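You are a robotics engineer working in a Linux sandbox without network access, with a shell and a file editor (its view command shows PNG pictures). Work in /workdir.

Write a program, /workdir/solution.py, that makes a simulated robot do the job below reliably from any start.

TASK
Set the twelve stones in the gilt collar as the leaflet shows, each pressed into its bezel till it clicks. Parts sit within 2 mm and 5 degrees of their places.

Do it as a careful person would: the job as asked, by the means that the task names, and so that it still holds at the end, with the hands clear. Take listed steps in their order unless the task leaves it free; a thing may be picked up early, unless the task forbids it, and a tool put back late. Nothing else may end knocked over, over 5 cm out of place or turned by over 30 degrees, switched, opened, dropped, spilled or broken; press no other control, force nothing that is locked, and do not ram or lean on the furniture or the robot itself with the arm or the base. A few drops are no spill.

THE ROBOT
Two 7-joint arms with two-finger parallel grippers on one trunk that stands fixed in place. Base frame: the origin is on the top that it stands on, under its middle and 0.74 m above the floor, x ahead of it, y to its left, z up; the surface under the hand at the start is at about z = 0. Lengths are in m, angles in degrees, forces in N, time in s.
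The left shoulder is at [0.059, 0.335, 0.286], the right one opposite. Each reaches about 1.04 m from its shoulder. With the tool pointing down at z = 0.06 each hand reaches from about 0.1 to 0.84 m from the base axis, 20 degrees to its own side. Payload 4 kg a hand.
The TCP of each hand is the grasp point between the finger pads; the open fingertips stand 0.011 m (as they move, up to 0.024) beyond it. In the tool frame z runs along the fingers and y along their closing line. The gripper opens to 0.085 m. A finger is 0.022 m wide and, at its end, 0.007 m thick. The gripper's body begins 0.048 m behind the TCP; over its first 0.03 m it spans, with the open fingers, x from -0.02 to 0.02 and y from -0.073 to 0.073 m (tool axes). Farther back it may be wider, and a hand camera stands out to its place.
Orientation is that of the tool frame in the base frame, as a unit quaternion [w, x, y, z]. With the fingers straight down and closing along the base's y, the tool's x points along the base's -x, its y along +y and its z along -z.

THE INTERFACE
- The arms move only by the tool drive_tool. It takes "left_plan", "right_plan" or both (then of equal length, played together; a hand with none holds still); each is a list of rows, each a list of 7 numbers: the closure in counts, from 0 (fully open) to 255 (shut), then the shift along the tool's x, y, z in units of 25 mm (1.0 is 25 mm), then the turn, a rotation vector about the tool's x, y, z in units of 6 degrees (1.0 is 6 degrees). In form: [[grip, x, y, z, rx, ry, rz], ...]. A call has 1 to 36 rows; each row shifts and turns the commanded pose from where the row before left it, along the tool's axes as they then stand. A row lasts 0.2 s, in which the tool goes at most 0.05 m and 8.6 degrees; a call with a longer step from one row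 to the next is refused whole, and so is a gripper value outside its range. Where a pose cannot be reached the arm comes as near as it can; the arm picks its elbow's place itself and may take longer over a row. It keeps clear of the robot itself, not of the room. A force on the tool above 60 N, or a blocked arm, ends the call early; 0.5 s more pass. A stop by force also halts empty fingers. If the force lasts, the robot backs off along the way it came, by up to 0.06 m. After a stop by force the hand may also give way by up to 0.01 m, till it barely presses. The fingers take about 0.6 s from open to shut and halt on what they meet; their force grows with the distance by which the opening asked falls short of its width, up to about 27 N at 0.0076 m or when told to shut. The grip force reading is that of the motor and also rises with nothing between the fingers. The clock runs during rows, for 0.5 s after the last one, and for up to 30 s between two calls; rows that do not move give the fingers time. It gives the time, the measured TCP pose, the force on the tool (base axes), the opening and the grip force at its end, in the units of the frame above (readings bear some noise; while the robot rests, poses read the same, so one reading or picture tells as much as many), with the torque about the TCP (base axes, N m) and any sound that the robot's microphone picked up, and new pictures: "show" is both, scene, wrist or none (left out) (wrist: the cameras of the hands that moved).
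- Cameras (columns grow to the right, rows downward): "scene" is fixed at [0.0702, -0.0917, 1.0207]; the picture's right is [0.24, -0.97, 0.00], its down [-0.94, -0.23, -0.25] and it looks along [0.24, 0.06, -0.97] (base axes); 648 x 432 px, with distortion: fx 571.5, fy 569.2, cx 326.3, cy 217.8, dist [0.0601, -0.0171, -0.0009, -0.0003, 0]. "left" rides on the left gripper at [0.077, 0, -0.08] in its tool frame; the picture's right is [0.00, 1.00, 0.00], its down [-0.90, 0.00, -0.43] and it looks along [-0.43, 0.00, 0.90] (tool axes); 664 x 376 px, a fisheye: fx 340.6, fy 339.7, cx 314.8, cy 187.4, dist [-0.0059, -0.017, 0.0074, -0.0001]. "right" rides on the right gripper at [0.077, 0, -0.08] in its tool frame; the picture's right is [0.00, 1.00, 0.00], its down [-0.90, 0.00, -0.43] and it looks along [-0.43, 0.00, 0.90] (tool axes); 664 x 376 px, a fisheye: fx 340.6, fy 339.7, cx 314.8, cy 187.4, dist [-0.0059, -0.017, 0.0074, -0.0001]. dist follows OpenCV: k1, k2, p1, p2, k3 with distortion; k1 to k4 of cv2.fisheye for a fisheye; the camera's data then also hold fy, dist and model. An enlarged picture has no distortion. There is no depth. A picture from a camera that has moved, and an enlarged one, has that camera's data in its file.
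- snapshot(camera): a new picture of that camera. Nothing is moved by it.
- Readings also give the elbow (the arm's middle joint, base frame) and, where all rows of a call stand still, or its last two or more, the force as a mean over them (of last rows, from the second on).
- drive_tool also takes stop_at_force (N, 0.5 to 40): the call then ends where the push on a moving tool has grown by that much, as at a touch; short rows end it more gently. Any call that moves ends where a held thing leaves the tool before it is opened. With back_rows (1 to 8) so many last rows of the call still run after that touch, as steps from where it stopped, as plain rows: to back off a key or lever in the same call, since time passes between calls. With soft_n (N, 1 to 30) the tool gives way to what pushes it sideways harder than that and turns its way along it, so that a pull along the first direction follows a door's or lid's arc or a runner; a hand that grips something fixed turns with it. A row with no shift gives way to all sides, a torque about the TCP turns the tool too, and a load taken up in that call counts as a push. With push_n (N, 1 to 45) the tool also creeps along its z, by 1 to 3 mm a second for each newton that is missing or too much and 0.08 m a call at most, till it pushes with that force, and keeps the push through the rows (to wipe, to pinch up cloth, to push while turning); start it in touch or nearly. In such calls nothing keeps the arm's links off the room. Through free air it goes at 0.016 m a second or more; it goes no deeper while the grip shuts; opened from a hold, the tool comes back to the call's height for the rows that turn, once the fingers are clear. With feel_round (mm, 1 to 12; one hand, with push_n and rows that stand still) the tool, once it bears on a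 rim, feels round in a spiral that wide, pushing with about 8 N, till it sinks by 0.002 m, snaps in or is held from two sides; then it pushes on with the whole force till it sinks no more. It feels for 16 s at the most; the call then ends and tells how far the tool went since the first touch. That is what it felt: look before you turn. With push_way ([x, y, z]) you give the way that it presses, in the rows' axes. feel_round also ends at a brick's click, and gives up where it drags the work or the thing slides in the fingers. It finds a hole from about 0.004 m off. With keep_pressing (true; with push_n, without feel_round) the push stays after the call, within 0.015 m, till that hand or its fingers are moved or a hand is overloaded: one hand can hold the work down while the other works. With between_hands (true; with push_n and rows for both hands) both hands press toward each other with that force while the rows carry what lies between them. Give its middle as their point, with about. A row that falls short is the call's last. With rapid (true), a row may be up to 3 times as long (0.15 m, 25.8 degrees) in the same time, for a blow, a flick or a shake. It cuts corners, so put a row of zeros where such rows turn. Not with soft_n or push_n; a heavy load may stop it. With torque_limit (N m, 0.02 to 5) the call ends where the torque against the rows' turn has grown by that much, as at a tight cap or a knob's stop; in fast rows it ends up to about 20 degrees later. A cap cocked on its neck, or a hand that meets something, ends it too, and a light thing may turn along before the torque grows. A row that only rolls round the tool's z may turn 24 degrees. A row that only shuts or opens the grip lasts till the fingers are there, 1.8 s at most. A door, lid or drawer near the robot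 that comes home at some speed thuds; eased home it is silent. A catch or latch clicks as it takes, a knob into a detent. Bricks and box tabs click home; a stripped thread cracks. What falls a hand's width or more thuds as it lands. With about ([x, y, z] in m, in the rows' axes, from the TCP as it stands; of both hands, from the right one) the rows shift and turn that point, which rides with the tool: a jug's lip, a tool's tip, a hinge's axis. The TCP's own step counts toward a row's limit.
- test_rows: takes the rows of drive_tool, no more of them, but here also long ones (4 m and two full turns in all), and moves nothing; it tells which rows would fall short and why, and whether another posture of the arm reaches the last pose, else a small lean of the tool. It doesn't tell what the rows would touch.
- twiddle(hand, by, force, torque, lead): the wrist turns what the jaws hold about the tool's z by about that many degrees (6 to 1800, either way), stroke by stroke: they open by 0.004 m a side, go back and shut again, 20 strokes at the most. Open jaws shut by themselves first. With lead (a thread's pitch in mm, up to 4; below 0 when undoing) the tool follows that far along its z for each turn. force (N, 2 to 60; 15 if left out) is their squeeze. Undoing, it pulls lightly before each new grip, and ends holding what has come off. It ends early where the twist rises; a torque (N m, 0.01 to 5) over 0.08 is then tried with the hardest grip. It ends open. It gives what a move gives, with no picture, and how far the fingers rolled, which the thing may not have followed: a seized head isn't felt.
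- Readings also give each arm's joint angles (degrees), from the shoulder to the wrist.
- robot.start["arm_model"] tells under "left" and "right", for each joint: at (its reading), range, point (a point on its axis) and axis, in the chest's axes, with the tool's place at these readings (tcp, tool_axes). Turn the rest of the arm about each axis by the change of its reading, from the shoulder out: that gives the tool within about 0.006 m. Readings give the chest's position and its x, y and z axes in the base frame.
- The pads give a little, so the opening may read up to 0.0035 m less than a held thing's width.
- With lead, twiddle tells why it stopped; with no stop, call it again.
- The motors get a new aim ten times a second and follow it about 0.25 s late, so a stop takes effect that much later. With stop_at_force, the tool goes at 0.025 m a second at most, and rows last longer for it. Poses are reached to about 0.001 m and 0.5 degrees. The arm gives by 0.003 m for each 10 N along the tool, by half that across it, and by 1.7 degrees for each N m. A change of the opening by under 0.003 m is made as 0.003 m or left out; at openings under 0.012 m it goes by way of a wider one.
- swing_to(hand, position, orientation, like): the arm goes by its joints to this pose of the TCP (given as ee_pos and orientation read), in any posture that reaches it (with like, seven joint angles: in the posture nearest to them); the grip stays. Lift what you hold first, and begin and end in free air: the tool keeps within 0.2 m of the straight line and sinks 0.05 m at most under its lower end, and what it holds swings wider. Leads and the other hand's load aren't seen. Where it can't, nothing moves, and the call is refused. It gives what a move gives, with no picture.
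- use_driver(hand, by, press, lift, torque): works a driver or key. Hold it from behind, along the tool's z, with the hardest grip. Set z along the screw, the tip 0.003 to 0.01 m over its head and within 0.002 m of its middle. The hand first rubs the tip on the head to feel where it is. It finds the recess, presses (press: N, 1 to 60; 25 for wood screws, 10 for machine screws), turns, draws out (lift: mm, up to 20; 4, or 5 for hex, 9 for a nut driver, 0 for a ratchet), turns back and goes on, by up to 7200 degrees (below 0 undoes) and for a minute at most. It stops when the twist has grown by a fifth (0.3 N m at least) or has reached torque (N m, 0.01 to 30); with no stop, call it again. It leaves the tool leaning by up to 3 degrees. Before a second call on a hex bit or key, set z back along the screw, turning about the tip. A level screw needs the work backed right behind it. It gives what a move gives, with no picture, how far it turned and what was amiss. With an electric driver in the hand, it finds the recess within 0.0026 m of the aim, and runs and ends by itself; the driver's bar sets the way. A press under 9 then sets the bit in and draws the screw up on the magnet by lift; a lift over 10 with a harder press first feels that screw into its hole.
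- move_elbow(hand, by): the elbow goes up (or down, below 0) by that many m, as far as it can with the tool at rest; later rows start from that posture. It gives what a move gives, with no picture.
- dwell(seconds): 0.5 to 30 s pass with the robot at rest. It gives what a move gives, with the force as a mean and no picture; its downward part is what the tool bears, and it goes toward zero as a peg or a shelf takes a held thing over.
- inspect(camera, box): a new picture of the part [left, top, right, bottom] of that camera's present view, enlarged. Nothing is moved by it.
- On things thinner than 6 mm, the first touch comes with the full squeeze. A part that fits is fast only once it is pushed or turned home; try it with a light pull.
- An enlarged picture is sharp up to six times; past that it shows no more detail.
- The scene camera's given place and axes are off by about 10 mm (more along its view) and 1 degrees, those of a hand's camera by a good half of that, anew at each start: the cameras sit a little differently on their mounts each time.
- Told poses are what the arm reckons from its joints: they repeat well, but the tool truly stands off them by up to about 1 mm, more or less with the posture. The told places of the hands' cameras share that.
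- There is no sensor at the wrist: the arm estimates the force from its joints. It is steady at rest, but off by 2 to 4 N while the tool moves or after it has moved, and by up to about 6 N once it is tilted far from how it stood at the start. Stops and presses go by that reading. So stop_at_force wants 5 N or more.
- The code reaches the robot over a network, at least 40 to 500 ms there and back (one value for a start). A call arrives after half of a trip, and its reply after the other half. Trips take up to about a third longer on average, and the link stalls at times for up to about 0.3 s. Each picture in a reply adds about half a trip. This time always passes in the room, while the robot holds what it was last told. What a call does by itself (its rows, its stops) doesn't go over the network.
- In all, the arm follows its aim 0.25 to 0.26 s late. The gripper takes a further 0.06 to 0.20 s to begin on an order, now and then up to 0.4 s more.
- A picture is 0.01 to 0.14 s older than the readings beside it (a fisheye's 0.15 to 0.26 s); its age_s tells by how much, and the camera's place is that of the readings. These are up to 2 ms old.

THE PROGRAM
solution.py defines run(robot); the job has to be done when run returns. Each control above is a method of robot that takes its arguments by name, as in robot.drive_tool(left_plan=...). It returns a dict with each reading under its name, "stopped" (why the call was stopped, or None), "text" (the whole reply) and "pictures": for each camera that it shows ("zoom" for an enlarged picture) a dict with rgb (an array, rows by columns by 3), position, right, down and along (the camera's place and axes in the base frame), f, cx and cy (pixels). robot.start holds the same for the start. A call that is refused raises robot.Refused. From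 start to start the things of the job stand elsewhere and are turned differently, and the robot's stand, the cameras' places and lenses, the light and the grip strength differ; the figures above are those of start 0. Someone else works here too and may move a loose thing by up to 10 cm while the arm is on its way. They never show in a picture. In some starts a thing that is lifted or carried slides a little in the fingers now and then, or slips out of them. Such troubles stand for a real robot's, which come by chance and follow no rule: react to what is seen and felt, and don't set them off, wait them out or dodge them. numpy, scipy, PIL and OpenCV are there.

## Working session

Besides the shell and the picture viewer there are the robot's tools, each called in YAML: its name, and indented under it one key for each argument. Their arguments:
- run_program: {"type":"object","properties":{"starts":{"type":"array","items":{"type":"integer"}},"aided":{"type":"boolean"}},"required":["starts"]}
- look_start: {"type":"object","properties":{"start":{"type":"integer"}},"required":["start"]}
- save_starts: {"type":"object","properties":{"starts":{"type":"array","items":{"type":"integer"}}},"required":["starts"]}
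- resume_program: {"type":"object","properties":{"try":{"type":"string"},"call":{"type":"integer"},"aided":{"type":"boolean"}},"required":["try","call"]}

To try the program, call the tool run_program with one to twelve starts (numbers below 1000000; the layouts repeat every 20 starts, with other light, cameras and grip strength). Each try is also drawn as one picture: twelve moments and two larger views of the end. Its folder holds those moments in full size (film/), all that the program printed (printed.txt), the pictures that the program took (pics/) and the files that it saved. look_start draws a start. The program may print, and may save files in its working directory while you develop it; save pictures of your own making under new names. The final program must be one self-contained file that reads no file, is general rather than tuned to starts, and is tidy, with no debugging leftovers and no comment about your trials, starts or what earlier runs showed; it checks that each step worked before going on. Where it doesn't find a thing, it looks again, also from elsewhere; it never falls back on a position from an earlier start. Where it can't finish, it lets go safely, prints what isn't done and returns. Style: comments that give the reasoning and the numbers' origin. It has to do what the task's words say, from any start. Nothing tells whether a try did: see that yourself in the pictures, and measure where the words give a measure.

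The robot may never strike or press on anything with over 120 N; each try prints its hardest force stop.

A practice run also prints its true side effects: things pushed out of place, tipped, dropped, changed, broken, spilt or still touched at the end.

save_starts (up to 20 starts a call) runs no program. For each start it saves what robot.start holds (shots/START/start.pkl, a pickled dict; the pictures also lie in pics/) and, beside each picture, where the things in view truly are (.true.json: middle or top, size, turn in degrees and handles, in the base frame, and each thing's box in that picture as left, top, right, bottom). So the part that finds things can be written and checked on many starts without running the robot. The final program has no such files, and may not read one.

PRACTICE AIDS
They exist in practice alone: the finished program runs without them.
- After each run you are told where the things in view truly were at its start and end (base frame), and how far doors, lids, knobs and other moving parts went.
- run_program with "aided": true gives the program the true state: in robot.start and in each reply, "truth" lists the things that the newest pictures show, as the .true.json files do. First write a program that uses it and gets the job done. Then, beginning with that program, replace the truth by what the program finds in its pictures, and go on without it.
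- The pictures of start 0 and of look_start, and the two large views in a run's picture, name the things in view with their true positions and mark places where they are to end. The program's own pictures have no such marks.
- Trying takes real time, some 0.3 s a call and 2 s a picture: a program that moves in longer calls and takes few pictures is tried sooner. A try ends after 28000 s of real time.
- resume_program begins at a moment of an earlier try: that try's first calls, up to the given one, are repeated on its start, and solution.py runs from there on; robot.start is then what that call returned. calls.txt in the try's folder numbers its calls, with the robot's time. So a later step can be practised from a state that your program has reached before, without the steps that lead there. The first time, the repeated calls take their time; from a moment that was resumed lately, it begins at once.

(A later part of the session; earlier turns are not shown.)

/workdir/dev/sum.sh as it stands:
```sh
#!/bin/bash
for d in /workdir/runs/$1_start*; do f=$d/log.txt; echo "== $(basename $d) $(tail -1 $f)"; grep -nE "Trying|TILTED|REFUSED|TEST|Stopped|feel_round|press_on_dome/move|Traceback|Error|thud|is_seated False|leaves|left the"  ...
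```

run_program:
  starts: [13,14,15,16,17,18,19,1,11,20,21,22]
  aided: true

```text
start 13: the program ran to its end; ended at 472 s after 280 calls; force stops 0; side effects: none; picture: runs/014_start13/film.png
truly, at the start (base frame, m): teal stone middle [0.402, -0.358, 0.009], turned -86.0 degrees; red stone middle [0.417, -0.192, 0.009], turned 20.0 degrees; blue stone middle [0.496, 0.205, 0.008], turned 94.0 degrees; green stone middle [0.366, 0.263, 0.008], turned 149.0 degrees; red stone middle [0.476, -0.207, 0.009], turned 116.0 degrees; blue stone middle [0.408, -0.245, 0.008], turned -140.0 degrees; green stone middle [0.229, -0.002, 0.008], turned 99.0 degrees; white stone middle [0.405, 0.329, 0.007], turned 51.0 degrees; white stone middle [0.307, 0.244, 0.007], turned 19.0 degrees; white stone middle [0.136, -0.217, 0.007], turned 12.0 degrees; white stone middle [0.278, -0.213, 0.007], turned 39.0 degrees; white stone middle [0.233, 0.054, 0.007], turned 159.0 degrees; gilt collar middle [0.383, -0.01, 0.019], turned -90.0 degrees; leaflet middle [0.634, -0.066, 0.133], turned -92.0 degrees; scrap tray middle [0.39, -0.49, 0.012], turned -90.0 degrees; green bead stock jar middle [0.68, 0.37, 0.054], turned -94.0 degrees
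truly, at the end (base frame, m): teal stone middle [0.329, -0.01, 0.028], turned -12.0 degrees; red stone middle [0.336, -0.045, 0.028], turned -25.0 degrees; blue stone middle [0.355, -0.07, 0.027], turned 94.0 degrees; green stone middle [0.379, 0.066, 0.027], turned -166.0 degrees; red stone middle [0.336, 0.026, 0.028], turned 71.0 degrees; blue stone middle [0.355, 0.051, 0.027], turned -51.0 degrees; green stone middle [0.379, -0.085, 0.027], turned 38.0 degrees; white stone middle [0.322, 0.063, 0.026], turned -24.0 degrees; white stone middle [0.322, -0.083, 0.026], turned -26.0 degrees; white stone middle [0.299, 0.03, 0.026], turned 56.0 degrees; white stone middle [0.291, -0.01, 0.026], turned -126.0 degrees; white stone middle [0.3, -0.05, 0.026], turned 129.0 degrees; gilt collar middle [0.384, -0.01, 0.019], turned -90.0 degrees; leaflet middle [0.634, -0.066, 0.133], turned -92.0 degrees; brass finial middle [0.36, -0.69, 0.158], turned -90.0 degrees; silver fluted bead middle [0.36, -0.69, 0.141], turned -90.0 degrees
All twelve stones are set.

start 14: the program ran to its end; ended at 409 s after 124 calls; force stops 0; side effects: none; picture: runs/014_start14/film.png
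truly, at the start (base frame, m): teal stone middle [0.197, -0.218, 0.009], turned -59.0 degrees; red stone middle [0.017, -0.085, 0.009], turned -53.0 degrees; blue stone middle [0.423, 0.163, 0.008], turned 171.0 degrees; green stone middle [0.226, 0.222, 0.008], turned 32.0 degrees; blue stone middle [0.065, 0.039, 0.008], turned -31.0 degrees; green stone middle [0.171, 0.231, 0.008], turned 169.0 degrees; white stone middle [0.364, 0.223, 0.007], turned 90.0 degrees; white stone middle [0.46, 0.075, 0.007], turned -32.0 degrees; white stone middle [0.273, -0.183, 0.007], turned -27.0 degrees; white stone middle [0.356, -0.101, 0.007], turned 164.0 degrees; white stone middle [0.294, 0.311, 0.007], turned -75.0 degrees; leaflet middle [0.444, -0.19, 0.133], turned -134.0 degrees; gilt collar middle [0.264, 0.005, 0.019], turned -135.0 degrees; green bead stock jar middle [0.742, 0.063, 0.054], turned -140.0 degrees
truly, at the end (base frame, m): teal stone middle [0.226, 0.043, 0.028], turned -90.0 degrees; red stone middle [0.256, 0.063, 0.028], turned 127.0 degrees; blue stone middle [0.201, -0.018, 0.027], turned 171.0 degrees; green stone middle [0.226, 0.222, 0.008], turned 32.0 degrees; red stone middle [0.206, 0.013, 0.028], turned -167.0 degrees; blue stone middle [0.065, 0.039, 0.008], turned -31.0 degrees; green stone middle [0.171, 0.231, 0.008], turned 169.0 degrees; white stone middle [0.364, 0.223, 0.007], turned 90.0 degrees; white stone middle [0.46, 0.075, 0.007], turned -32.0 degrees; white stone middle [0.273, -0.183, 0.007], turned -27.0 degrees; white stone middle [0.356, -0.101, 0.007], turned 164.0 degrees; white stone middle [0.294, 0.311, 0.007], turned -75.0 degrees; brass finial middle [-0.233, -0.46, 0.158], turned -135.0 degrees; silver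 fluted bead middle [-0.233, -0.46, 0.141], turned -135.0 degrees; orange faceted bead middle [-0.233, -0.46, 0.128], turned -135.0 degrees; leaflet middle [-0.033, -0.66, 0.133], turned -135.0 degrees
Trying again: the right camera does not get enough clear views of the jig.
Trying again: the right camera does not get enough clear views of the jig.
Trying again: the right camera does not get enough clear views of the jig.
Trying again: the right camera does not get enough clear views of the jig.
Trying again: the right camera does not get enough clear views of the jig.
Trying again: the right camera does not get enough clear views of the jig.
Trying again: the right camera does not get enough clear views of the jig.
Trying again: the right camera does not get enough clear views of the jig.
Trying again: the right camera does not get enough clear views of the jig.
Trying again: the right camera does not get enough clear views of the jig.
Trying again: the right camera does not get enough clear views of the jig.
Trying again: the right camera does not get enough clear views of the jig.
Stopped: a blue stone could not be set.
Not set: blue, green, green, white, white, white, white, white.

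start 15: the program ran to its end; ended at 476 s after 316 calls; force stops 0; side effects: none; picture: runs/014_start15/film.png
truly, at the start (base frame, m): teal stone middle [0.365, -0.244, 0.009], turned 43.0 degrees; red stone middle [0.289, -0.294, 0.009], turned -120.0 degrees; blue stone middle [0.131, 0.025, 0.008], turned 31.0 degrees; green stone middle [0.174, 0.066, 0.008], turned 170.0 degrees; red stone middle [0.412, -0.314, 0.009], turned 107.0 degrees; blue stone middle [0.064, -0.067, 0.008], turned -74.0 degrees; green stone middle [0.321, 0.21, 0.008], turned 172.0 degrees; white stone middle [0.222, -0.206, 0.007], turned -171.0 degrees; white stone middle [0.162, -0.046, 0.007], turned 145.0 degrees; white stone middle [0.254, -0.408, 0.007], turned -99.0 degrees; white stone middle [0.111, -0.187, 0.007], turned -127.0 degrees; white stone middle [0.238, 0.095, 0.007], turned 57.0 degrees; leaflet middle [0.587, -0.107, 0.133], turned -88.0 degrees; gilt collar middle [0.333, -0.06, 0.019], turned -90.0 degrees; scrap tray middle [0.34, -0.54, 0.012], turned -90.0 degrees; green bead stock jar middle [0.63, 0.32, 0.054], turned -94.0 degrees
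truly, at the end (base frame, m): teal stone middle [0.279, -0.058, 0.028], turned 88.0 degrees; red stone middle [0.287, -0.023, 0.028], turned -44.0 degrees; blue stone middle [0.304, -0.12, 0.027], turned -103.0 degrees; green stone middle [0.33, 0.016, 0.027], turned -130.0 degrees; red stone middle [0.286, -0.094, 0.028], turned 107.0 degrees; blue stone middle [0.306, 0.002, 0.027], turned 32.0 degrees; green stone middle [0.328, -0.135, 0.027], turned 97.0 degrees; white stone middle [0.271, -0.132, 0.026], turned -156.0 degrees; white stone middle [0.25, -0.018, 0.026], turned 160.0 degrees; white stone middle [0.273, 0.015, 0.026], turned -144.0 degrees; white stone middle [0.249, -0.098, 0.026], turned -113.0 degrees; white stone middle [0.241, -0.058, 0.026], turned -34.0 degrees; gilt collar middle [0.334, -0.059, 0.019], turned -91.0 degrees; leaflet middle [0.587, -0.107, 0.133], turned -88.0 degrees; brass finial middle [0.31, -0.74, 0.158], turned -90.0 degrees; silver fluted bead middle [0.31, -0.74, 0.141], turned -90.0 degrees
All twelve stones are set.

start 16: the program ran to its end; ended at 631 s after 364 calls; force stops 0; side effects: none; picture: runs/014_start16/film.png
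truly, at the start (base frame, m): teal stone middle [0.143, -0.172, 0.009], turned -132.0 degrees; red stone middle [0.414, -0.197, 0.009], turned 169.0 degrees; blue stone middle [0.348, 0.264, 0.008], turned -120.0 degrees; green stone middle [0.215, 0.135, 0.008], turned 112.0 degrees; red stone middle [0.478, -0.336, 0.009], turned -69.0 degrees; blue stone middle [0.475, -0.223, 0.008], turned -52.0 degrees; green stone middle [0.339, 0.198, 0.008], turned -100.0 degrees; white stone middle [0.167, 0.272, 0.007], turned 92.0 degrees; white stone middle [0.476, 0.234, 0.007], turned -164.0 degrees; white stone middle [0.372, -0.28, 0.007], turned 59.0 degrees; white stone middle [0.358, -0.181, 0.007], turned 127.0 degrees; white stone middle [0.32, 0.346, 0.007], turned -145.0 degrees; scrap tray middle [0.39, -0.49, 0.012], turned -90.0 degrees; leaflet middle [0.638, 0.019, 0.133], turned -90.0 degrees; gilt collar middle [0.383, -0.01, 0.019], turned -90.0 degrees; green bead stock jar middle [0.68, 0.37, 0.054], turned -94.0 degrees
truly, at the end (base frame, m): teal stone middle [0.327, -0.011, 0.028], turned -87.0 degrees; red stone middle [0.335, -0.047, 0.028], turned 79.0 degrees; blue stone middle [0.353, 0.05, 0.027], turned -149.0 degrees; green stone middle [0.378, -0.086, 0.027], turned 37.0 degrees; red stone middle [0.335, 0.024, 0.028], turned 67.0 degrees; blue stone middle [0.354, -0.072, 0.027], turned 23.0 degrees; green stone middle [0.377, 0.065, 0.027], turned -40.0 degrees; white stone middle [0.298, 0.028, 0.026], turned 107.0 degrees; white stone middle [0.289, -0.012, 0.026], turned -28.0 degrees; white stone middle [0.299, -0.052, 0.026], turned 149.0 degrees; white stone middle [0.321, -0.085, 0.026], turned 157.0 degrees; white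 stone middle [0.32, 0.062, 0.026], turned 155.0 degrees; gilt collar middle [0.383, -0.011, 0.019], turned -89.0 degrees; leaflet middle [0.638, 0.019, 0.133], turned -90.0 degrees
Trying again: the white stone is no longer where it was.
Trying again: the white stone is no longer where it was.
All twelve stones are set.

start 17: the program ran to its end; ended at 641 s after 341 calls; force stops 0; side effects: none; picture: runs/014_start17/film.png
truly, at the start (base frame, m): teal stone middle [0.26, -0.171, 0.009], turned 7.0 degrees; red stone middle [0.118, 0.2, 0.009], turned 9.0 degrees; blue stone middle [0.173, 0.224, 0.008], turned -26.0 degrees; green stone middle [0.277, 0.249, 0.008], turned 157.0 degrees; red stone middle [0.093, -0.109, 0.009], turned 76.0 degrees; blue stone middle [0.14, -0.134, 0.008], turned -31.0 degrees; green stone middle [0.271, 0.298, 0.008], turned 170.0 degrees; white stone middle [0.103, 0.245, 0.007], turned 160.0 degrees; white stone middle [0.249, 0.42, 0.007], turned 48.0 degrees; white stone middle [0.113, -0.238, 0.007], turned -105.0 degrees; white stone middle [0.119, -0.067, 0.007], turned -165.0 degrees; white stone middle [0.391, 0.219, 0.007], turned 48.0 degrees; leaflet middle [0.534, 0.034, 0.133], turned -89.0 degrees; green bead stock jar middle [0.58, 0.42, 0.054], turned -94.0 degrees; gilt collar middle [0.283, 0.04, 0.019], turned -90.0 degrees; scrap tray middle [0.29, -0.44, 0.012], turned -90.0 degrees
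truly, at the end (base frame, m): teal stone middle [0.227, 0.041, 0.028], turned 37.0 degrees; red stone middle [0.234, 0.076, 0.028], turned -51.0 degrees; blue stone middle [0.254, -0.02, 0.027], turned -11.0 degrees; green stone middle [0.278, -0.034, 0.027], turned -172.0 degrees; red stone middle [0.235, 0.005, 0.028], turned 2.0 degrees; blue stone middle [0.253, 0.102, 0.027], turned -53.0 degrees; green stone middle [0.277, 0.117, 0.027], turned 96.0 degrees; white stone middle [0.189, 0.04, 0.026], turned -4.0 degrees; white stone middle [0.197, 0.081, 0.026], turned -11.0 degrees; white stone middle [0.22, 0.114, 0.026], turned 27.0 degrees; white stone middle [0.198, 0.001, 0.026], turned 136.0 degrees; white stone middle [0.221, -0.033, 0.026], turned 139.0 degrees; gilt collar middle [0.282, 0.041, 0.019], turned -90.0 degrees; leaflet middle [0.534, 0.034, 0.133], turned -89.0 degrees; brass finial middle [0.26, -0.64, 0.158], turned -90.0 degrees; silver fluted bead middle [0.26, -0.64, 0.141], turned -90.0 degrees
All twelve stones are set.

start 18: the program ran to its end; ended at 589 s after 329 calls; force stops 0; side effects: none; picture: runs/014_start18/film.png
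truly, at the start (base frame, m): teal stone middle [0.363, -0.105, 0.009], turned -131.0 degrees; red stone middle [0.512, -0.233, 0.009], turned -42.0 degrees; blue stone middle [0.459, 0.309, 0.008], turned -53.0 degrees; green stone middle [0.142, 0.138, 0.008], turned -37.0 degrees; red stone middle [0.14, -0.032, 0.009], turned 127.0 degrees; blue stone middle [0.452, -0.186, 0.008], turned 17.0 degrees; green stone middle [0.212, 0.266, 0.008], turned 9.0 degrees; white stone middle [0.139, 0.298, 0.007], turned 130.0 degrees; white stone middle [0.165, 0.367, 0.007], turned 48.0 degrees; white stone middle [0.537, -0.175, 0.007], turned 146.0 degrees; white stone middle [0.437, -0.134, 0.007], turned -67.0 degrees; white stone middle [0.48, 0.261, 0.007], turned -6.0 degrees; leaflet middle [0.638, 0.109, 0.133], turned -87.0 degrees; gilt collar middle [0.383, 0.09, 0.019], turned -90.0 degrees; green bead stock jar middle [0.68, 0.47, 0.054], turned -94.0 degrees; scrap tray middle [0.39, -0.39, 0.012], turned -90.0 degrees
truly, at the end (base frame, m): teal stone middle [0.329, 0.091, 0.028], turned -102.0 degrees; red stone middle [0.337, 0.127, 0.028], turned 88.0 degrees; blue stone middle [0.356, 0.152, 0.027], turned -24.0 degrees; green stone middle [0.378, 0.015, 0.027], turned -82.0 degrees; red stone middle [0.336, 0.056, 0.028], turned 36.0 degrees; blue stone middle [0.354, 0.03, 0.027], turned 91.0 degrees; green stone middle [0.38, 0.166, 0.027], turned -81.0 degrees; white stone middle [0.323, 0.165, 0.026], turned 71.0 degrees; white stone middle [0.3, 0.132, 0.026], turned -43.0 degrees; white stone middle [0.321, 0.018, 0.026], turned -169.0 degrees; white stone middle [0.299, 0.052, 0.026], turned -67.0 degrees; white stone middle [0.291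, 0.092, 0.026], turned -109.0 degrees; gilt collar middle [0.384, 0.091, 0.019], turned -91.0 degrees; leaflet middle [0.638, 0.109, 0.133], turned -87.0 degrees; brass finial middle [0.36, -0.59, 0.158], turned -90.0 degrees; silver fluted bead middle [0.36, -0.59, 0.141], turned -90.0 degrees
All twelve stones are set.

start 19: the program ran to its end; ended at 496 s after 274 calls; force stops 0; side effects: none; picture: runs/014_start19/film.png
truly, at the start (base frame, m): teal stone middle [0.202, -0.228, 0.009], turned -126.0 degrees; red stone middle [0.179, -0.039, 0.009], turned 174.0 degrees; blue stone middle [0.544, 0.243, 0.008], turned -6.0 degrees; green stone middle [0.309, -0.203, 0.008], turned -175.0 degrees; red stone middle [0.22, -0.362, 0.009], turned 122.0 degrees; blue stone middle [0.374, -0.198, 0.008], turned 115.0 degrees; green stone middle [0.431, 0.233, 0.008], turned 48.0 degrees; white stone middle [0.23, -0.179, 0.007], turned 160.0 degrees; white stone middle [0.342, 0.199, 0.007], turned -160.0 degrees; white stone middle [0.21, -0.076, 0.007], turned 87.0 degrees; white stone middle [0.202, 0.098, 0.007], turned -65.0 degrees; white stone middle [0.364, 0.236, 0.007], turned 147.0 degrees; scrap tray middle [0.39, -0.49, 0.012], turned -90.0 degrees; gilt collar middle [0.383, -0.01, 0.019], turned -90.0 degrees; leaflet middle [0.642, -0.028, 0.133], turned -93.0 degrees; orange faceted bead middle [0.36, -0.69, 0.128], turned -90.0 degrees
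truly, at the end (base frame, m): teal stone middle [0.328, -0.01, 0.028], turned -81.0 degrees; red stone middle [0.336, 0.025, 0.028], turned 143.0 degrees; blue stone middle [0.354, 0.05, 0.027], turned 9.0 degrees; green stone middle [0.379, -0.086, 0.027], turned 110.0 degrees; red stone middle [0.336, -0.046, 0.028], turned -148.0 degrees; blue stone middle [0.355, -0.071, 0.027], turned 23.0 degrees; green stone middle [0.378, 0.065, 0.027], turned 108.0 degrees; white stone middle [0.321, 0.063, 0.026], turned -139.0 degrees; white stone middle [0.29, -0.011, 0.026], turned -130.0 degrees; white stone middle [0.322, -0.084, 0.026], turned 102.0 degrees; white stone middle [0.299, 0.03, 0.026], turned -65.0 degrees; white stone middle [0.299, -0.051, 0.026], turned 117.0 degrees; gilt collar middle [0.384, -0.01, 0.019], turned -90.0 degrees; leaflet middle [0.642, -0.028, 0.133], turned -93.0 degrees; brass finial middle [0.36, -0.69, 0.158], turned -90.0 degrees; silver fluted bead middle [0.36, -0.69, 0.141], turned -90.0 degrees
All twelve stones are set.

start 1: the program ran to its end; ended at 547 s after 333 calls; force stops 0; side effects: none; picture: runs/014_start1/film.png
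truly, at the start (base frame, m): teal stone middle [0.44, -0.212, 0.009], turned 34.0 degrees; red stone middle [0.181, -0.234, 0.009], turned 122.0 degrees; blue stone middle [0.297, 0.172, 0.008], turned -98.0 degrees; green stone middle [0.263, -0.18, 0.008], turned -105.0 degrees; red stone middle [0.116, -0.129, 0.009], turned -37.0 degrees; blue stone middle [0.07, -0.068, 0.008], turned 47.0 degrees; green stone middle [0.104, 0.129, 0.008], turned 113.0 degrees; white stone middle [0.286, 0.26, 0.007], turned -166.0 degrees; white stone middle [0.154, 0.271, 0.007], turned -18.0 degrees; white stone middle [0.279, -0.286, 0.007], turned 105.0 degrees; white stone middle [0.317, -0.271, 0.007], turned 26.0 degrees; white stone middle [0.411, 0.282, 0.007], turned 44.0 degrees; leaflet middle [0.55, 0.063, 0.133], turned -91.0 degrees; gilt collar middle [0.283, -0.01, 0.019], turned -90.0 degrees; scrap tray middle [0.29, -0.49, 0.012], turned -90.0 degrees; brass finial middle [0.26, -0.69, 0.158], turned -90.0 degrees
truly, at the end (base frame, m): teal stone middle [0.229, -0.009, 0.028], turned 64.0 degrees; red stone middle [0.236, -0.044, 0.028], turned 108.0 degrees; blue stone middle [0.255, -0.07, 0.027], turned -55.0 degrees; green stone middle [0.279, -0.085, 0.027], turned -166.0 degrees; red stone middle [0.237, 0.026, 0.028], turned -82.0 degrees; blue stone middle [0.255, 0.052, 0.027], turned 138.0 degrees; green stone middle [0.279, 0.066, 0.027], turned 97.0 degrees; white stone middle [0.222, -0.082, 0.026], turned -106.0 degrees; white stone middle [0.222, 0.064, 0.026], turned -49.0 degrees; white stone middle [0.2, 0.031, 0.026], turned 43.0 degrees; white stone middle [0.191, -0.009, 0.026], turned -139.0 degrees; white stone middle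 [0.199, -0.049, 0.026], turned 88.0 degrees; gilt collar middle [0.284, -0.009, 0.019], turned -90.0 degrees; leaflet middle [0.55, 0.063, 0.133], turned -91.0 degrees
Trying again: the white stone is not between the fingers.
All twelve stones are set.

start 11: the program ran to its end; ended at 541 s after 349 calls; force stops 0; side effects: none; picture: runs/014_start11/film.png
truly, at the start (base frame, m): teal stone middle [0.301, -0.241, 0.009], turned -66.0 degrees; red stone middle [0.121, 0.009, 0.009], turned 3.0 degrees; blue stone middle [0.177, 0.179, 0.008], turned -140.0 degrees; green stone middle [0.328, 0.213, 0.008], turned -54.0 degrees; red stone middle [0.421, -0.31, 0.009], turned 166.0 degrees; blue stone middle [0.159, -0.295, 0.008], turned 73.0 degrees; green stone middle [0.172, 0.25, 0.008], turned -66.0 degrees; white stone middle [0.377, 0.198, 0.007], turned 143.0 degrees; white stone middle [0.425, -0.021, 0.007], turned -95.0 degrees; white stone middle [0.174, -0.202, 0.007], turned 78.0 degrees; white stone middle [0.209, -0.22, 0.007], turned 70.0 degrees; white stone middle [0.118, 0.248, 0.007], turned 170.0 degrees; green bead stock jar middle [0.58, 0.37, 0.054], turned -94.0 degrees; leaflet middle [0.544, -0.01, 0.133], turned -90.0 degrees; gilt collar middle [0.283, -0.01, 0.019], turned -90.0 degrees; scrap tray middle [0.29, -0.49, 0.012], turned -90.0 degrees
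truly, at the end (base frame, m): teal stone middle [0.228, -0.01, 0.028], turned -37.0 degrees; red stone middle [0.236, 0.025, 0.028], turned 32.0 degrees; blue stone middle [0.253, -0.071, 0.027], turned 114.0 degrees; green stone middle [0.277, -0.086, 0.027], turned -129.0 degrees; red stone middle [0.235, -0.045, 0.028], turned -87.0 degrees; blue stone middle [0.255, 0.05, 0.027], turned 71.0 degrees; green stone middle [0.279, 0.065, 0.027], turned -66.0 degrees; white stone middle [0.198, -0.05, 0.026], turned -173.0 degrees; white stone middle [0.22, -0.083, 0.026], turned -36.0 degrees; white stone middle [0.222, 0.063, 0.026], turned 78.0 degrees; white stone middle [0.199, 0.03, 0.026], turned 81.0 degrees; white stone middle [0.19, -0.01, 0.026], turned 125.0 degrees; gilt collar middle [0.283, -0.011, 0.019], turned -91.0 degrees; leaflet middle [0.544, -0.01, 0.133], turned -90.0 degrees
All twelve stones are set.

start 20: the program ran to its end; ended at 495 s after 304 calls; force stops 0; side effects: none; picture: runs/014_start20/film.png
truly, at the start (base frame, m): teal stone middle [0.297, -0.332, 0.009], turned -15.0 degrees; red stone middle [0.476, -0.336, 0.009], turned -23.0 degrees; blue stone middle [0.169, 0.156, 0.008], turned 24.0 degrees; green stone middle [0.323, 0.287, 0.008], turned 3.0 degrees; red stone middle [0.185, -0.155, 0.009], turned 129.0 degrees; blue stone middle [0.373, -0.195, 0.008], turned 179.0 degrees; green stone middle [0.305, 0.164, 0.008], turned -36.0 degrees; white stone middle [0.24, 0.247, 0.007], turned 58.0 degrees; white stone middle [0.498, 0.165, 0.007], turned -138.0 degrees; white stone middle [0.328, -0.184, 0.007], turned -151.0 degrees; white stone middle [0.177, -0.291, 0.007],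 turned 1.0 degrees; white stone middle [0.471, 0.119, 0.007], turned -5.0 degrees; leaflet middle [0.598, -0.094, 0.133], turned -91.0 degrees; gilt collar middle [0.333, -0.01, 0.019], turned -90.0 degrees; green bead stock jar middle [0.63, 0.37, 0.054], turned -94.0 degrees
truly, at the end (base frame, m): teal stone middle [0.277, -0.011, 0.028], turned 31.0 degrees; red stone middle [0.284, 0.024, 0.028], turned 112.0 degrees; blue stone middle [0.302, 0.05, 0.027], turned -66.0 degrees; green stone middle [0.326, 0.065, 0.027], turned 63.0 degrees; red stone middle [0.285, -0.046, 0.028], turned -140.0 degrees; blue stone middle [0.305, -0.071, 0.027], turned -106.0 degrees; green stone middle [0.329, -0.086, 0.027], turned -111.0 degrees; white stone middle [0.249, -0.052, 0.026], turned -11.0 degrees; white stone middle [0.239, -0.012, 0.026], turned 11.0 degrees; white stone middle [0.272, -0.085, 0.026], turned -121.0 degrees; white stone middle [0.269, 0.062, 0.026], turned 16.0 degrees; white stone middle [0.247, 0.028, 0.026], turned 10.0 degrees; gilt collar middle [0.333, -0.01, 0.019], turned -89.0 degrees; leaflet middle [0.598, -0.094, 0.133], turned -91.0 degrees; brass finial middle [0.31, -0.69, 0.158], turned -90.0 degrees; silver fluted bead middle [0.31, -0.69, 0.141], turned -90.0 degrees
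All twelve stones are set.

start 21: the program ran to its end; ended at 551 s after 346 calls; force stops 0; side effects: none; picture: runs/014_start21/film.png
truly, at the start (base frame, m): teal stone middle [0.44, -0.212, 0.009], turned 34.0 degrees; red stone middle [0.181, -0.234, 0.009], turned 122.0 degrees; blue stone middle [0.297, 0.172, 0.008], turned -98.0 degrees; green stone middle [0.263, -0.18, 0.008], turned -105.0 degrees; red stone middle [0.116, -0.129, 0.009], turned -37.0 degrees; blue stone middle [0.07, -0.068, 0.008], turned 47.0 degrees; green stone middle [0.104, 0.129, 0.008], turned 113.0 degrees; white stone middle [0.286, 0.26, 0.007], turned -166.0 degrees; white stone middle [0.154, 0.271, 0.007], turned -18.0 degrees; white stone middle [0.279, -0.286, 0.007], turned 105.0 degrees; white stone middle [0.317, -0.271, 0.007], turned 26.0 degrees; white stone middle [0.411, 0.282, 0.007], turned 44.0 degrees; leaflet middle [0.55, 0.063, 0.133], turned -91.0 degrees; brass finial middle [0.26, -0.69, 0.158], turned -90.0 degrees; silver fluted bead middle [0.26, -0.69, 0.141], turned -90.0 degrees; orange faceted bead middle [0.26, -0.69, 0.128], turned -90.0 degrees
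truly, at the end (base frame, m): teal stone middle [0.227, -0.01, 0.028], turned 64.0 degrees; red stone middle [0.235, -0.045, 0.028], turned 77.0 degrees; blue stone middle [0.253, -0.071, 0.027], turned -23.0 degrees; green stone middle [0.277, -0.085, 0.027], turned 180.0 degrees; red stone middle [0.235, 0.026, 0.028], turned -98.0 degrees; blue stone middle [0.254, 0.051, 0.027], turned 137.0 degrees; green stone middle [0.278, 0.066, 0.027], turned 38.0 degrees; white stone middle [0.198, 0.031, 0.026], turned -166.0 degrees; white stone middle [0.221, 0.064, 0.026], turned -23.0 degrees; white stone middle [0.22, -0.083, 0.026], turned 45.0 degrees; white stone middle [0.198, -0.049, 0.026], turned 71.0 degrees; white stone middle [0.189, -0.009, 0.026], turned -106.0 degrees; gilt collar middle [0.283, -0.01, 0.019], turned -90.0 degrees; leaflet middle [0.55, 0.063, 0.133], turned -91.0 degrees; brass finial middle [0.26, -0.69, 0.158], turned -90.0 degrees; silver fluted bead middle [0.26, -0.69, 0.141], turned -90.0 degrees
Trying again: the left arm finds no clear way to [0.33  0.257 0.073].
All twelve stones are set.

start 22: the program ran to its end; ended at 480 s after 308 calls; force stops 0; side effects: none; picture: runs/014_start22/film.png
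truly, at the start (base frame, m): teal stone middle [0.152, -0.012, 0.009], turned 28.0 degrees; red stone middle [0.324, -0.151, 0.009], turned -5.0 degrees; blue stone middle [0.322, 0.282, 0.008], turned -133.0 degrees; green stone middle [0.159, 0.298, 0.008], turned -111.0 degrees; red stone middle [0.428, -0.122, 0.009], turned 159.0 degrees; blue stone middle [0.485, -0.116, 0.008], turned 104.0 degrees; green stone middle [0.152, 0.25, 0.008], turned -113.0 degrees; white stone middle [0.185, 0.054, 0.007], turned 105.0 degrees; white stone middle [0.214, 0.116, 0.007], turned -130.0 degrees; white stone middle [0.22, -0.189, 0.007], turned 65.0 degrees; white stone middle [0.451, -0.212, 0.007], turned 106.0 degrees; white stone middle [0.279, 0.264, 0.007], turned 169.0 degrees; gilt collar middle [0.383, 0.09, 0.019], turned -90.0 degrees; leaflet middle [0.621, 0.022, 0.133], turned -90.0 degrees; green bead stock jar middle [0.68, 0.47, 0.054], turned -94.0 degrees
truly, at the end (base frame, m): teal stone middle [0.327, 0.088, 0.028], turned 28.0 degrees; red stone middle [0.336, 0.053, 0.028], turned -64.0 degrees; blue stone middle [0.351, 0.15, 0.027], turned 167.0 degrees; green stone middle [0.374, 0.166, 0.027], turned -35.0 degrees; red stone middle [0.333, 0.124, 0.028], turned -65.0 degrees; blue stone middle [0.356, 0.028, 0.027], turned -180.0 degrees; green stone middle [0.38, 0.015, 0.027], turned -128.0 degrees; white stone middle [0.289, 0.087, 0.026], turned -60.0 degrees; white stone middle [0.299, 0.047, 0.026], turned -85.0 degrees; white stone middle [0.317, 0.161, 0.026], turned 141.0 degrees; white stone middle [0.323, 0.015, 0.026], turned -179.0 degrees; white stone middle [0.296, 0.127, 0.026], turned 154.0 degrees; gilt collar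 middle [0.382, 0.09, 0.019], turned -88.0 degrees; leaflet middle [0.621, 0.022, 0.133], turned -90.0 degrees; brass finial middle [0.36, -0.59, 0.158], turned -90.0 degrees; silver fluted bead middle [0.36, -0.59, 0.141], turned -90.0 degrees
All twelve stones are set.
```

```bash
cd /workdir; dev/sum.sh 014 | grep -v "^$" | cut -c1-180 | grep -v "right camera does not"; echo; grep -v height_of runs/014_start14/log.txt | cut -c1-190 | tail -n +75 | head -70
```

```text
== 014_start1 All twelve stones are set.
235:Trying again: the white stone is not between the fingers.
320:   > is_seated False
1.9 1.9 1.7 0.7 1.51 1.8 1.61 1.91 2.2 1.8 1.3 1.8 
0.67 0.53 0.69 0.52 0.66 0.7 0.68 0.66 0.68 0.7 0.72 0.52 
15 s 25 s 25 s 25 s 15 s 25 s 15 s 15 s 15 s 15 s 15 s 15 s 
== 014_start11 All twelve stones are set.
1.6 1.5 1.71 1.8 1.6 1.9 1.6 2.0 2.2 2.0 1.9 1.4 
0.65 0.54 0.62 0.6 0.62 0.62 0.63 0.56 0.7 0.7 0.71 0.61 
25 s 15 s 25 s 15 s 25 s 15 s 15 s 15 s 15 s 15 s 15 s 15 s 
== 014_start13 All twelve stones are set.
276:   > is_seated False
1.7 1.8 1.7 0.9 1.6 1.9 1.5 1.3 1.5 1.5 1.6 1.6 
0.61 0.47 0.68 0.5 0.65 0.65 0.6 0.66 0.58 0.69 0.73 0.57 
25 s 15 s 15 s 25 s 25 s 15 s 15 s 25 s 25 s 15 s 25 s 25 s 
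== 014_start14 Not set: blue, green, green, white, white, white, white, white.
143:Stopped: a blue stone could not be set.
1.8 1.6 1.5 1.6 
0.58 0.56 0.5 0.66 
25 s 25 s 25 s 25 s 
== 014_start15 All twelve stones are set.
304:   > is_seated False
305:   > is_seated False
306:   > is_seated False
307:   > is_seated False
310:   > is_seated False
2.0 1.9 1.7 1.7 1.6 1.7 1.6 1.6 1.8 1.8 1.6 1.9 
0.71 0.55 0.63 0.47 0.62 0.63 0.67 0.53 0.53 0.64 0.68 0.64 
25 s 15 s 25 s 25 s 25 s 25 s 25 s 15 s 25 s 25 s 25 s 25 s 
== 014_start16 All twelve stones are set.
235:Trying again: the white stone is no longer where it was.
241:Trying again: the white stone is no longer where it was.
340:   > is_seated False
341:   > is_seated False
342:   > is_seated False
1.5 1.3 1.8 1.9 1.4 1.3 1.5 1.59 1.6 1.6 1.4 1.6 
0.67 0.57 0.63 0.65 0.64 0.69 0.68 0.66 0.69 0.71 0.71 0.7 
25 s 15 s 15 s 25 s 15 s 25 s 25 s 15 s 15 s 15 s 25 s 25 s 
== 014_start17 All twelve stones are set.
297:312 REFUSED swing_to ['reach', 'go', 'swing'] it found no way there; nothing moved
315:329 610 insert/press_on_dome/move l 5  [0.2211 0.1137 0.0691] F [-2.2, 1.1, -0.1] w 0.0195 0.0 q [-80, -43, -106, 136, -60, 48, -162]  
317:331 614 insert/press_on_dome/move l 13 {'stop_at_force': 6} [0.2217 0.1134 0.0584] F [-0.8, -0.7, 1.9] w 0.0 32.6 q [-82, -44, -108, 136, -63, 48, -160] STOP stopped in row 11 
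332:   > is_seated False
333:   > is_seated False
334:   > is_seated False
335:   > is_seated False
1.6 1.4 1.5 1.41 1.5 1.7 1.51 1.6 1.8 2.01 1.6 -1.2 
0.7 0.51 0.71 0.59 0.72 0.67 0.64 0.54 0.61 0.7 0.66 0.72 
25 s 25 s 15 s 25 s 25 s 25 s 15 s 15 s 15 s 15 s 15 s 20 s 
== 014_start18 All twelve stones are set.
240:247 459 insert/press_on_dome/move l 5  [0.2908 0.0919 0.0676] F [0.0, -0.9, -1.0] w 0.0195 0.0 q [45, 27, -1, 127, 2, 26, -47]  
242:249 463 insert/press_on_dome/move l 12 {'stop_at_force': 6} [0.2895 0.0919 0.0594] F [-0.1, -1.9, 2.1] w 0.0 27.5 q [45, 28, -1, 127, 2, 24, -48] STOP stopped in row 10 (left h
317:   > is_seated False
323:   > is_seated False
1.99 1.79 1.7 1.7 1.4 1.7 1.6 1.91 1.7 1.3 2.1 1.6 
0.61 0.53 0.6 0.63 0.62 0.67 0.6 0.59 0.66 0.69 0.61 0.63 
25 s 25 s 25 s 25 s 25 s 25 s 25 s 15 s 25 s 20 s 15 s 15 s 
== 014_start19 All twelve stones are set.
1.3 1.8 1.6 0.3 1.8 2.0 1.7 1.5 1.7 1.7 1.7 1.2 
0.56 0.54 0.58 0.59 0.64 0.66 0.62 0.65 0.64 0.62 0.6 0.56 
15 s 15 s 25 s 25 s 15 s 25 s 15 s 15 s 25 s 15 s 15 s 15 s 
== 014_start20 All twelve stones are set.
75:82 143 fill/insert/rest l 8 {'push_n': 10, 'feel_round': 3} [ 0.2855 -0.0455  0.0506] F [-0.1, -1.7, 3.7] w 0.0248 23.0 q [78, 40, 29, 108, -31, 39, -150] STOP stopped in row 8 
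292:   > is_seated False
293:   > is_seated False
294:   > is_seated False
295:   > is_seated False
298:   > is_seated False
1.5 6.4 1.51 1.7 2.0 1.3 1.5 1.9 1.4 1.6 1.4 1.5 
0.67 0.56 0.67 0.66 0.66 0.66 0.63 0.65 0.71 0.7 0.72 0.64 
25 s 10 s 25 s 25 s 25 s 25 s 15 s 15 s 15 s 15 s 25 s 25 s 
== 014_start21 All twelve stones are set.
298:Trying again: the left arm finds no clear way to [0.33  0.257 0.073].
334:   > is_seated False
335:   > is_seated False
336:   > is_seated False
1.7 1.79 1.7 1.5 1.9 1.8 1.5 1.7 1.5 2.0 1.9 1.4 
0.7 0.47 0.65 0.53 0.7 0.66 0.7 0.71 0.57 0.73 0.72 0.66 
25 s 25 s 25 s 25 s 25 s 25 s 15 s 15 s 15 s 15 s 15 s 25 s 
== 014_start22 All twelve stones are set.
41:48 95 fill/insert/rest r 8 {'push_n': 10, 'feel_round': 3} [0.3263 0.0882 0.0508] F [0.2, 4.1, 6.9] w 0.0299 24.1 q [60, 42, 5, 96, -6, 41, -53]  
97:105 184 fill/insert/rest r 8 {'push_n': 10, 'feel_round': 3} [0.3573 0.0294 0.0522] F [0.6, 1.0, 0.4] w 0.0209 23.8 q [32, 45, -30, 100, 31, 45, 58] STOP stopped in row 8 (right
298:   > is_seated False
4.2 1.8 1.8 3.8 1.9 1.59 1.6 1.4 1.7 1.6 1.8 1.5 
0.74 0.47 0.63 0.68 0.69 0.64 0.67 0.62 0.71 0.7 0.68 0.65 
25 s 15 s 15 s 15 s 25 s 15 s 25 s 15 s 15 s 15 s 15 s 15 s 

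87 151 insert/press/rest l 8 {'push_n': 15} [0.2596 0.0683 0.0487] F [-2.0, 3.7, 14.8] w 0.0248 32.7 q [62, 30, 13, 128, -18, 23, -94]  
88 153 insert/press/rest l 8 {'push_n': 25} [0.2596 0.0685 0.0479] F [-2.3, 5.1, 22.6] w 0.0248 32.4 q [62, 30, 13, 128, -18, 23, -94]  HEARD snap
89 154 fill/insert/press l 2  [0.2596 0.0687 0.0479] F [-0.5, 2.3, 7.7] w 0.0248 33.3 q [62, 30, 13, 128, -18, 23, -94]  
90 156 insert/open_to/rest l 1  [0.2595 0.0687 0.0478] F [-0.2, 1.1, 1.3] w 0.0295 0.1 q [62, 30, 13, 128, -18, 23, -94]  
91 157 insert/rise/move l 3  [0.2595 0.0681 0.0865] F [1.3, 1.2, -2.1] w 0.0295 0.0 q [65, 25, 17, 127, -15, 30, -97]  
   > choose ('blue', array([0.4226, 0.1624, 0.    ]), 'left')
92 158 pick/open_to/rest l 1  [0.2595 0.0682 0.0864] F [1.2, 1.1, -2.4] w 0.0328 0.0 q [65, 25, 17, 126, -15, 30, -97]  
94 161 reach/reach/go l 7  [0.4227 0.1637 0.0756] F [-0.5, 0.7, 0.9] w 0.0328 0.2 q [42, 33, 24, 114, -22, 37, -93]  
   > stones_in [('blue', [422, 162, 0])]
97 163 reach/reach/go l 2  [0.4221 0.1625 0.0756] F [-0.3, 0.8, 0.4] w 0.0328 0.0 q [42, 33, 25, 114, -22, 37, -94]  
98 166 fill/pick/move l 10 {'stop_at_force': 8} [0.422  0.163  0.0297] F [-0.4, -0.2, 0.3] w 0.0328 0.1 q [39, 38, 20, 116, -26, 29, -90]  
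99 167 pick/shut/rest l 1  [0.4219 0.1629 0.0297] F [-0.4, -0.3, 0.3] w 0.0209 32.6 q [39, 38, 20, 116, -26, 29, -90]  
100 168 fill/pick/move l 3  [0.4214 0.1628 0.0759] F [-1.1, -0.2, -1.6] w 0.0209 32.8 q [42, 33, 25, 115, -22, 37, -93]  
102 173 reach/reach/go l 17  [ 0.1995 -0.0351  0.0744] F [0.1, 0.9, -1.9] w 0.0209 32.4 q [89, 33, 27, 116, -24, 36, -135]  
   > fit_bezel (array([ 0.15, -0.15]), 0.66, 'held', array([-0.1897, -0.3994, 29.6999]))
104 174 _run_code/fill/insert l 4  [ 0.2009 -0.0176  0.0576] F [-0.1, 0.1, 0.9] w 0.0209 33.3 q [86, 34, 25, 120, -26, 32, -132]  
105 177 fill/insert/move l 11 {'stop_at_force': 6} [ 0.2004 -0.0177  0.0499] F [0.0, 1.7, 1.5] w 0.0209 32.7 q [85, 35, 24, 120, -27, 31, -131] STOP stopped in row 10 (left hand): the force 
106 179 insert/press/rest l 8 {'push_n': 15} [ 0.2007 -0.0181  0.0495] F [-1.1, 4.7, 15.7] w 0.0209 32.9 q [85, 35, 24, 120, -27, 31, -131]  
107 181 insert/press/rest l 8 {'push_n': 25} [ 0.2006 -0.0178  0.0484] F [-2.6, 7.9, 25.8] w 0.0209 32.9 q [85, 35, 24, 120, -28, 31, -131]  HEARD snap
108 182 fill/insert/press l 2  [ 0.2006 -0.0177  0.0483] F [-0.8, 4.3, 5.9] w 0.0209 32.6 q [85, 35, 24, 120, -28, 31, -131]  
109 184 insert/open_to/rest l 1  [ 0.2006 -0.0177  0.0483] F [-0.1, 2.9, -0.4] w 0.0256 0.1 q [85, 35, 24, 120, -28, 31, -131]  
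110 185 insert/rise/move l 2  [ 0.2011 -0.0176  0.0868] F [0.5, 1.0, -4.2] w 0.0256 0.1 q [88, 30, 28, 118, -23, 37, -134]  
   > choose ('blue', array([0.0648, 0.0386, 0.    ]), 'right')
111 193 reach/go/swing l swing  [0.0597 0.7103 0.4197] F [-0.2, -0.7, 0.4] w 0.0256 0.0 q [-37, 17, 75, 77, -16, 98, -11]  
112 194 reach/go/move l 1  [0.0598 0.7103 0.4196] F [-0.3, -0.7, 0.4] w 0.0256 0.0 q [-37, 17, 75, 77, -16, 98, -11]  
113 195 calibrate/open_to/rest r 1  [-0.1848 -0.6208  0.4197] F [1.5, 0.1, 1.0] w 0.0853 0.1 q [-85, 13, 60, 77, -11, 96, 23]  
Trying again: the right camera does not get enough clear views of the jig.
   > choose ('blue', array([0.0648, 0.0386, 0.    ]), 'right')
114 212 calibrate/open_to/rest r 1  [-0.1848 -0.6208  0.4197] F [1.4, 0.0, 0.8] w 0.0853 0.0 q [-85, 13, 60, 77, -11, 96, 23]  
Trying again: the right camera does not get enough clear views of the jig.
   > choose ('blue', array([0.0648, 0.0386, 0.    ]), 'right')
115 229 calibrate/open_to/rest r 1  [-0.1848 -0.6208  0.4197] F [1.4, -0.1, 0.9] w 0.0853 0.0 q [-85, 13, 60, 77, -11, 96, 23]  
Trying again: the right camera does not get enough clear views of the jig.
   > choose ('blue', array([0.0648, 0.0386, 0.    ]), 'right')
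116 249 calibrate/open_to/rest r 1  [-0.1848 -0.6208  0.4197] F [1.4, -0.2, 1.0] w 0.0853 0.0 q [-85, 13, 60, 77, -11, 96, 23]  
Trying again: the right camera does not get enough clear views of the jig.
   > choose ('blue', array([0.0648, 0.0386, 0.    ]), 'right')
117 269 calibrate/open_to/rest r 1  [-0.1848 -0.6208  0.4197] F [1.4, -0.1, 0.9] w 0.0853 0.1 q [-85, 13, 60, 77, -11, 96, 23]  
Trying again: the right camera does not get enough clear views of the jig.
   > choose ('blue', array([0.0648, 0.0386, 0.    ]), 'right')
118 289 calibrate/open_to/rest r 1  [-0.1848 -0.6208  0.4197] F [1.4, -0.2, 1.0] w 0.0853 0.0 q [-85, 13, 60, 77, -11, 96, 23]  
Trying again: the right camera does not get enough clear views of the jig.
   > choose ('blue', array([0.0648, 0.0386, 0.    ]), 'right')
119 309 calibrate/open_to/rest r 1  [-0.1848 -0.6208  0.4197] F [1.6, -0.1, 1.0] w 0.0853 0.1 q [-85, 13, 60, 77, -11, 96, 23]  
Trying again: the right camera does not get enough clear views of the jig.
   > choose ('blue', array([0.0648, 0.0386, 0.    ]), 'right')
120 329 calibrate/open_to/rest r 1  [-0.1848 -0.6208  0.4197] F [1.4, 0.0, 1.0] w 0.0853 0.0 q [-85, 13, 60, 77, -11, 96, 23]  
Trying again: the right camera does not get enough clear views of the jig.
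   > choose ('blue', array([0.0648, 0.0386, 0.    ]), 'right')
121 349 calibrate/open_to/rest r 1  [-0.1848 -0.6208  0.4197] F [1.5, -0.1, 1.0] w 0.0853 0.0 q [-85, 13, 60, 77, -11, 96, 23]  
Trying again: the right camera does not get enough clear views of the jig.
   > choose ('blue', array([0.0648, 0.0386, 0.    ]), 'right')
122 368 calibrate/open_to/rest r 1  [-0.1848 -0.6208  0.4197] F [1.5, -0.2, 1.0] w 0.0853 0.0 q [-85, 13, 60, 77, -11, 96, 23]  
Trying again: the right camera does not get enough clear views of the jig.
   > choose ('blue', array([0.0648, 0.0386, 0.    ]), 'right')
123 389 calibrate/open_to/rest r 1  [-0.1848 -0.6208  0.4197] F [1.5, -0.1, 1.1] w 0.0853 0.0 q [-85, 13, 60, 77, -11, 96, 23]  
Trying again: the right camera does not get enough clear views of the jig.
   > choose ('blue', array([0.0648, 0.0386, 0.    ]), 'right')
124 409 calibrate/open_to/rest r 1  [-0.1848 -0.6208  0.4197] F [1.5, -0.2, 1.2] w 0.0853 0.1 q [-85, 13, 60, 77, -11, 96, 23]  
Trying again: the right camera does not get enough clear views of the jig.
Stopped: a blue stone could not be set.
Not set: blue, green, green, white, white, white, white, white.
```

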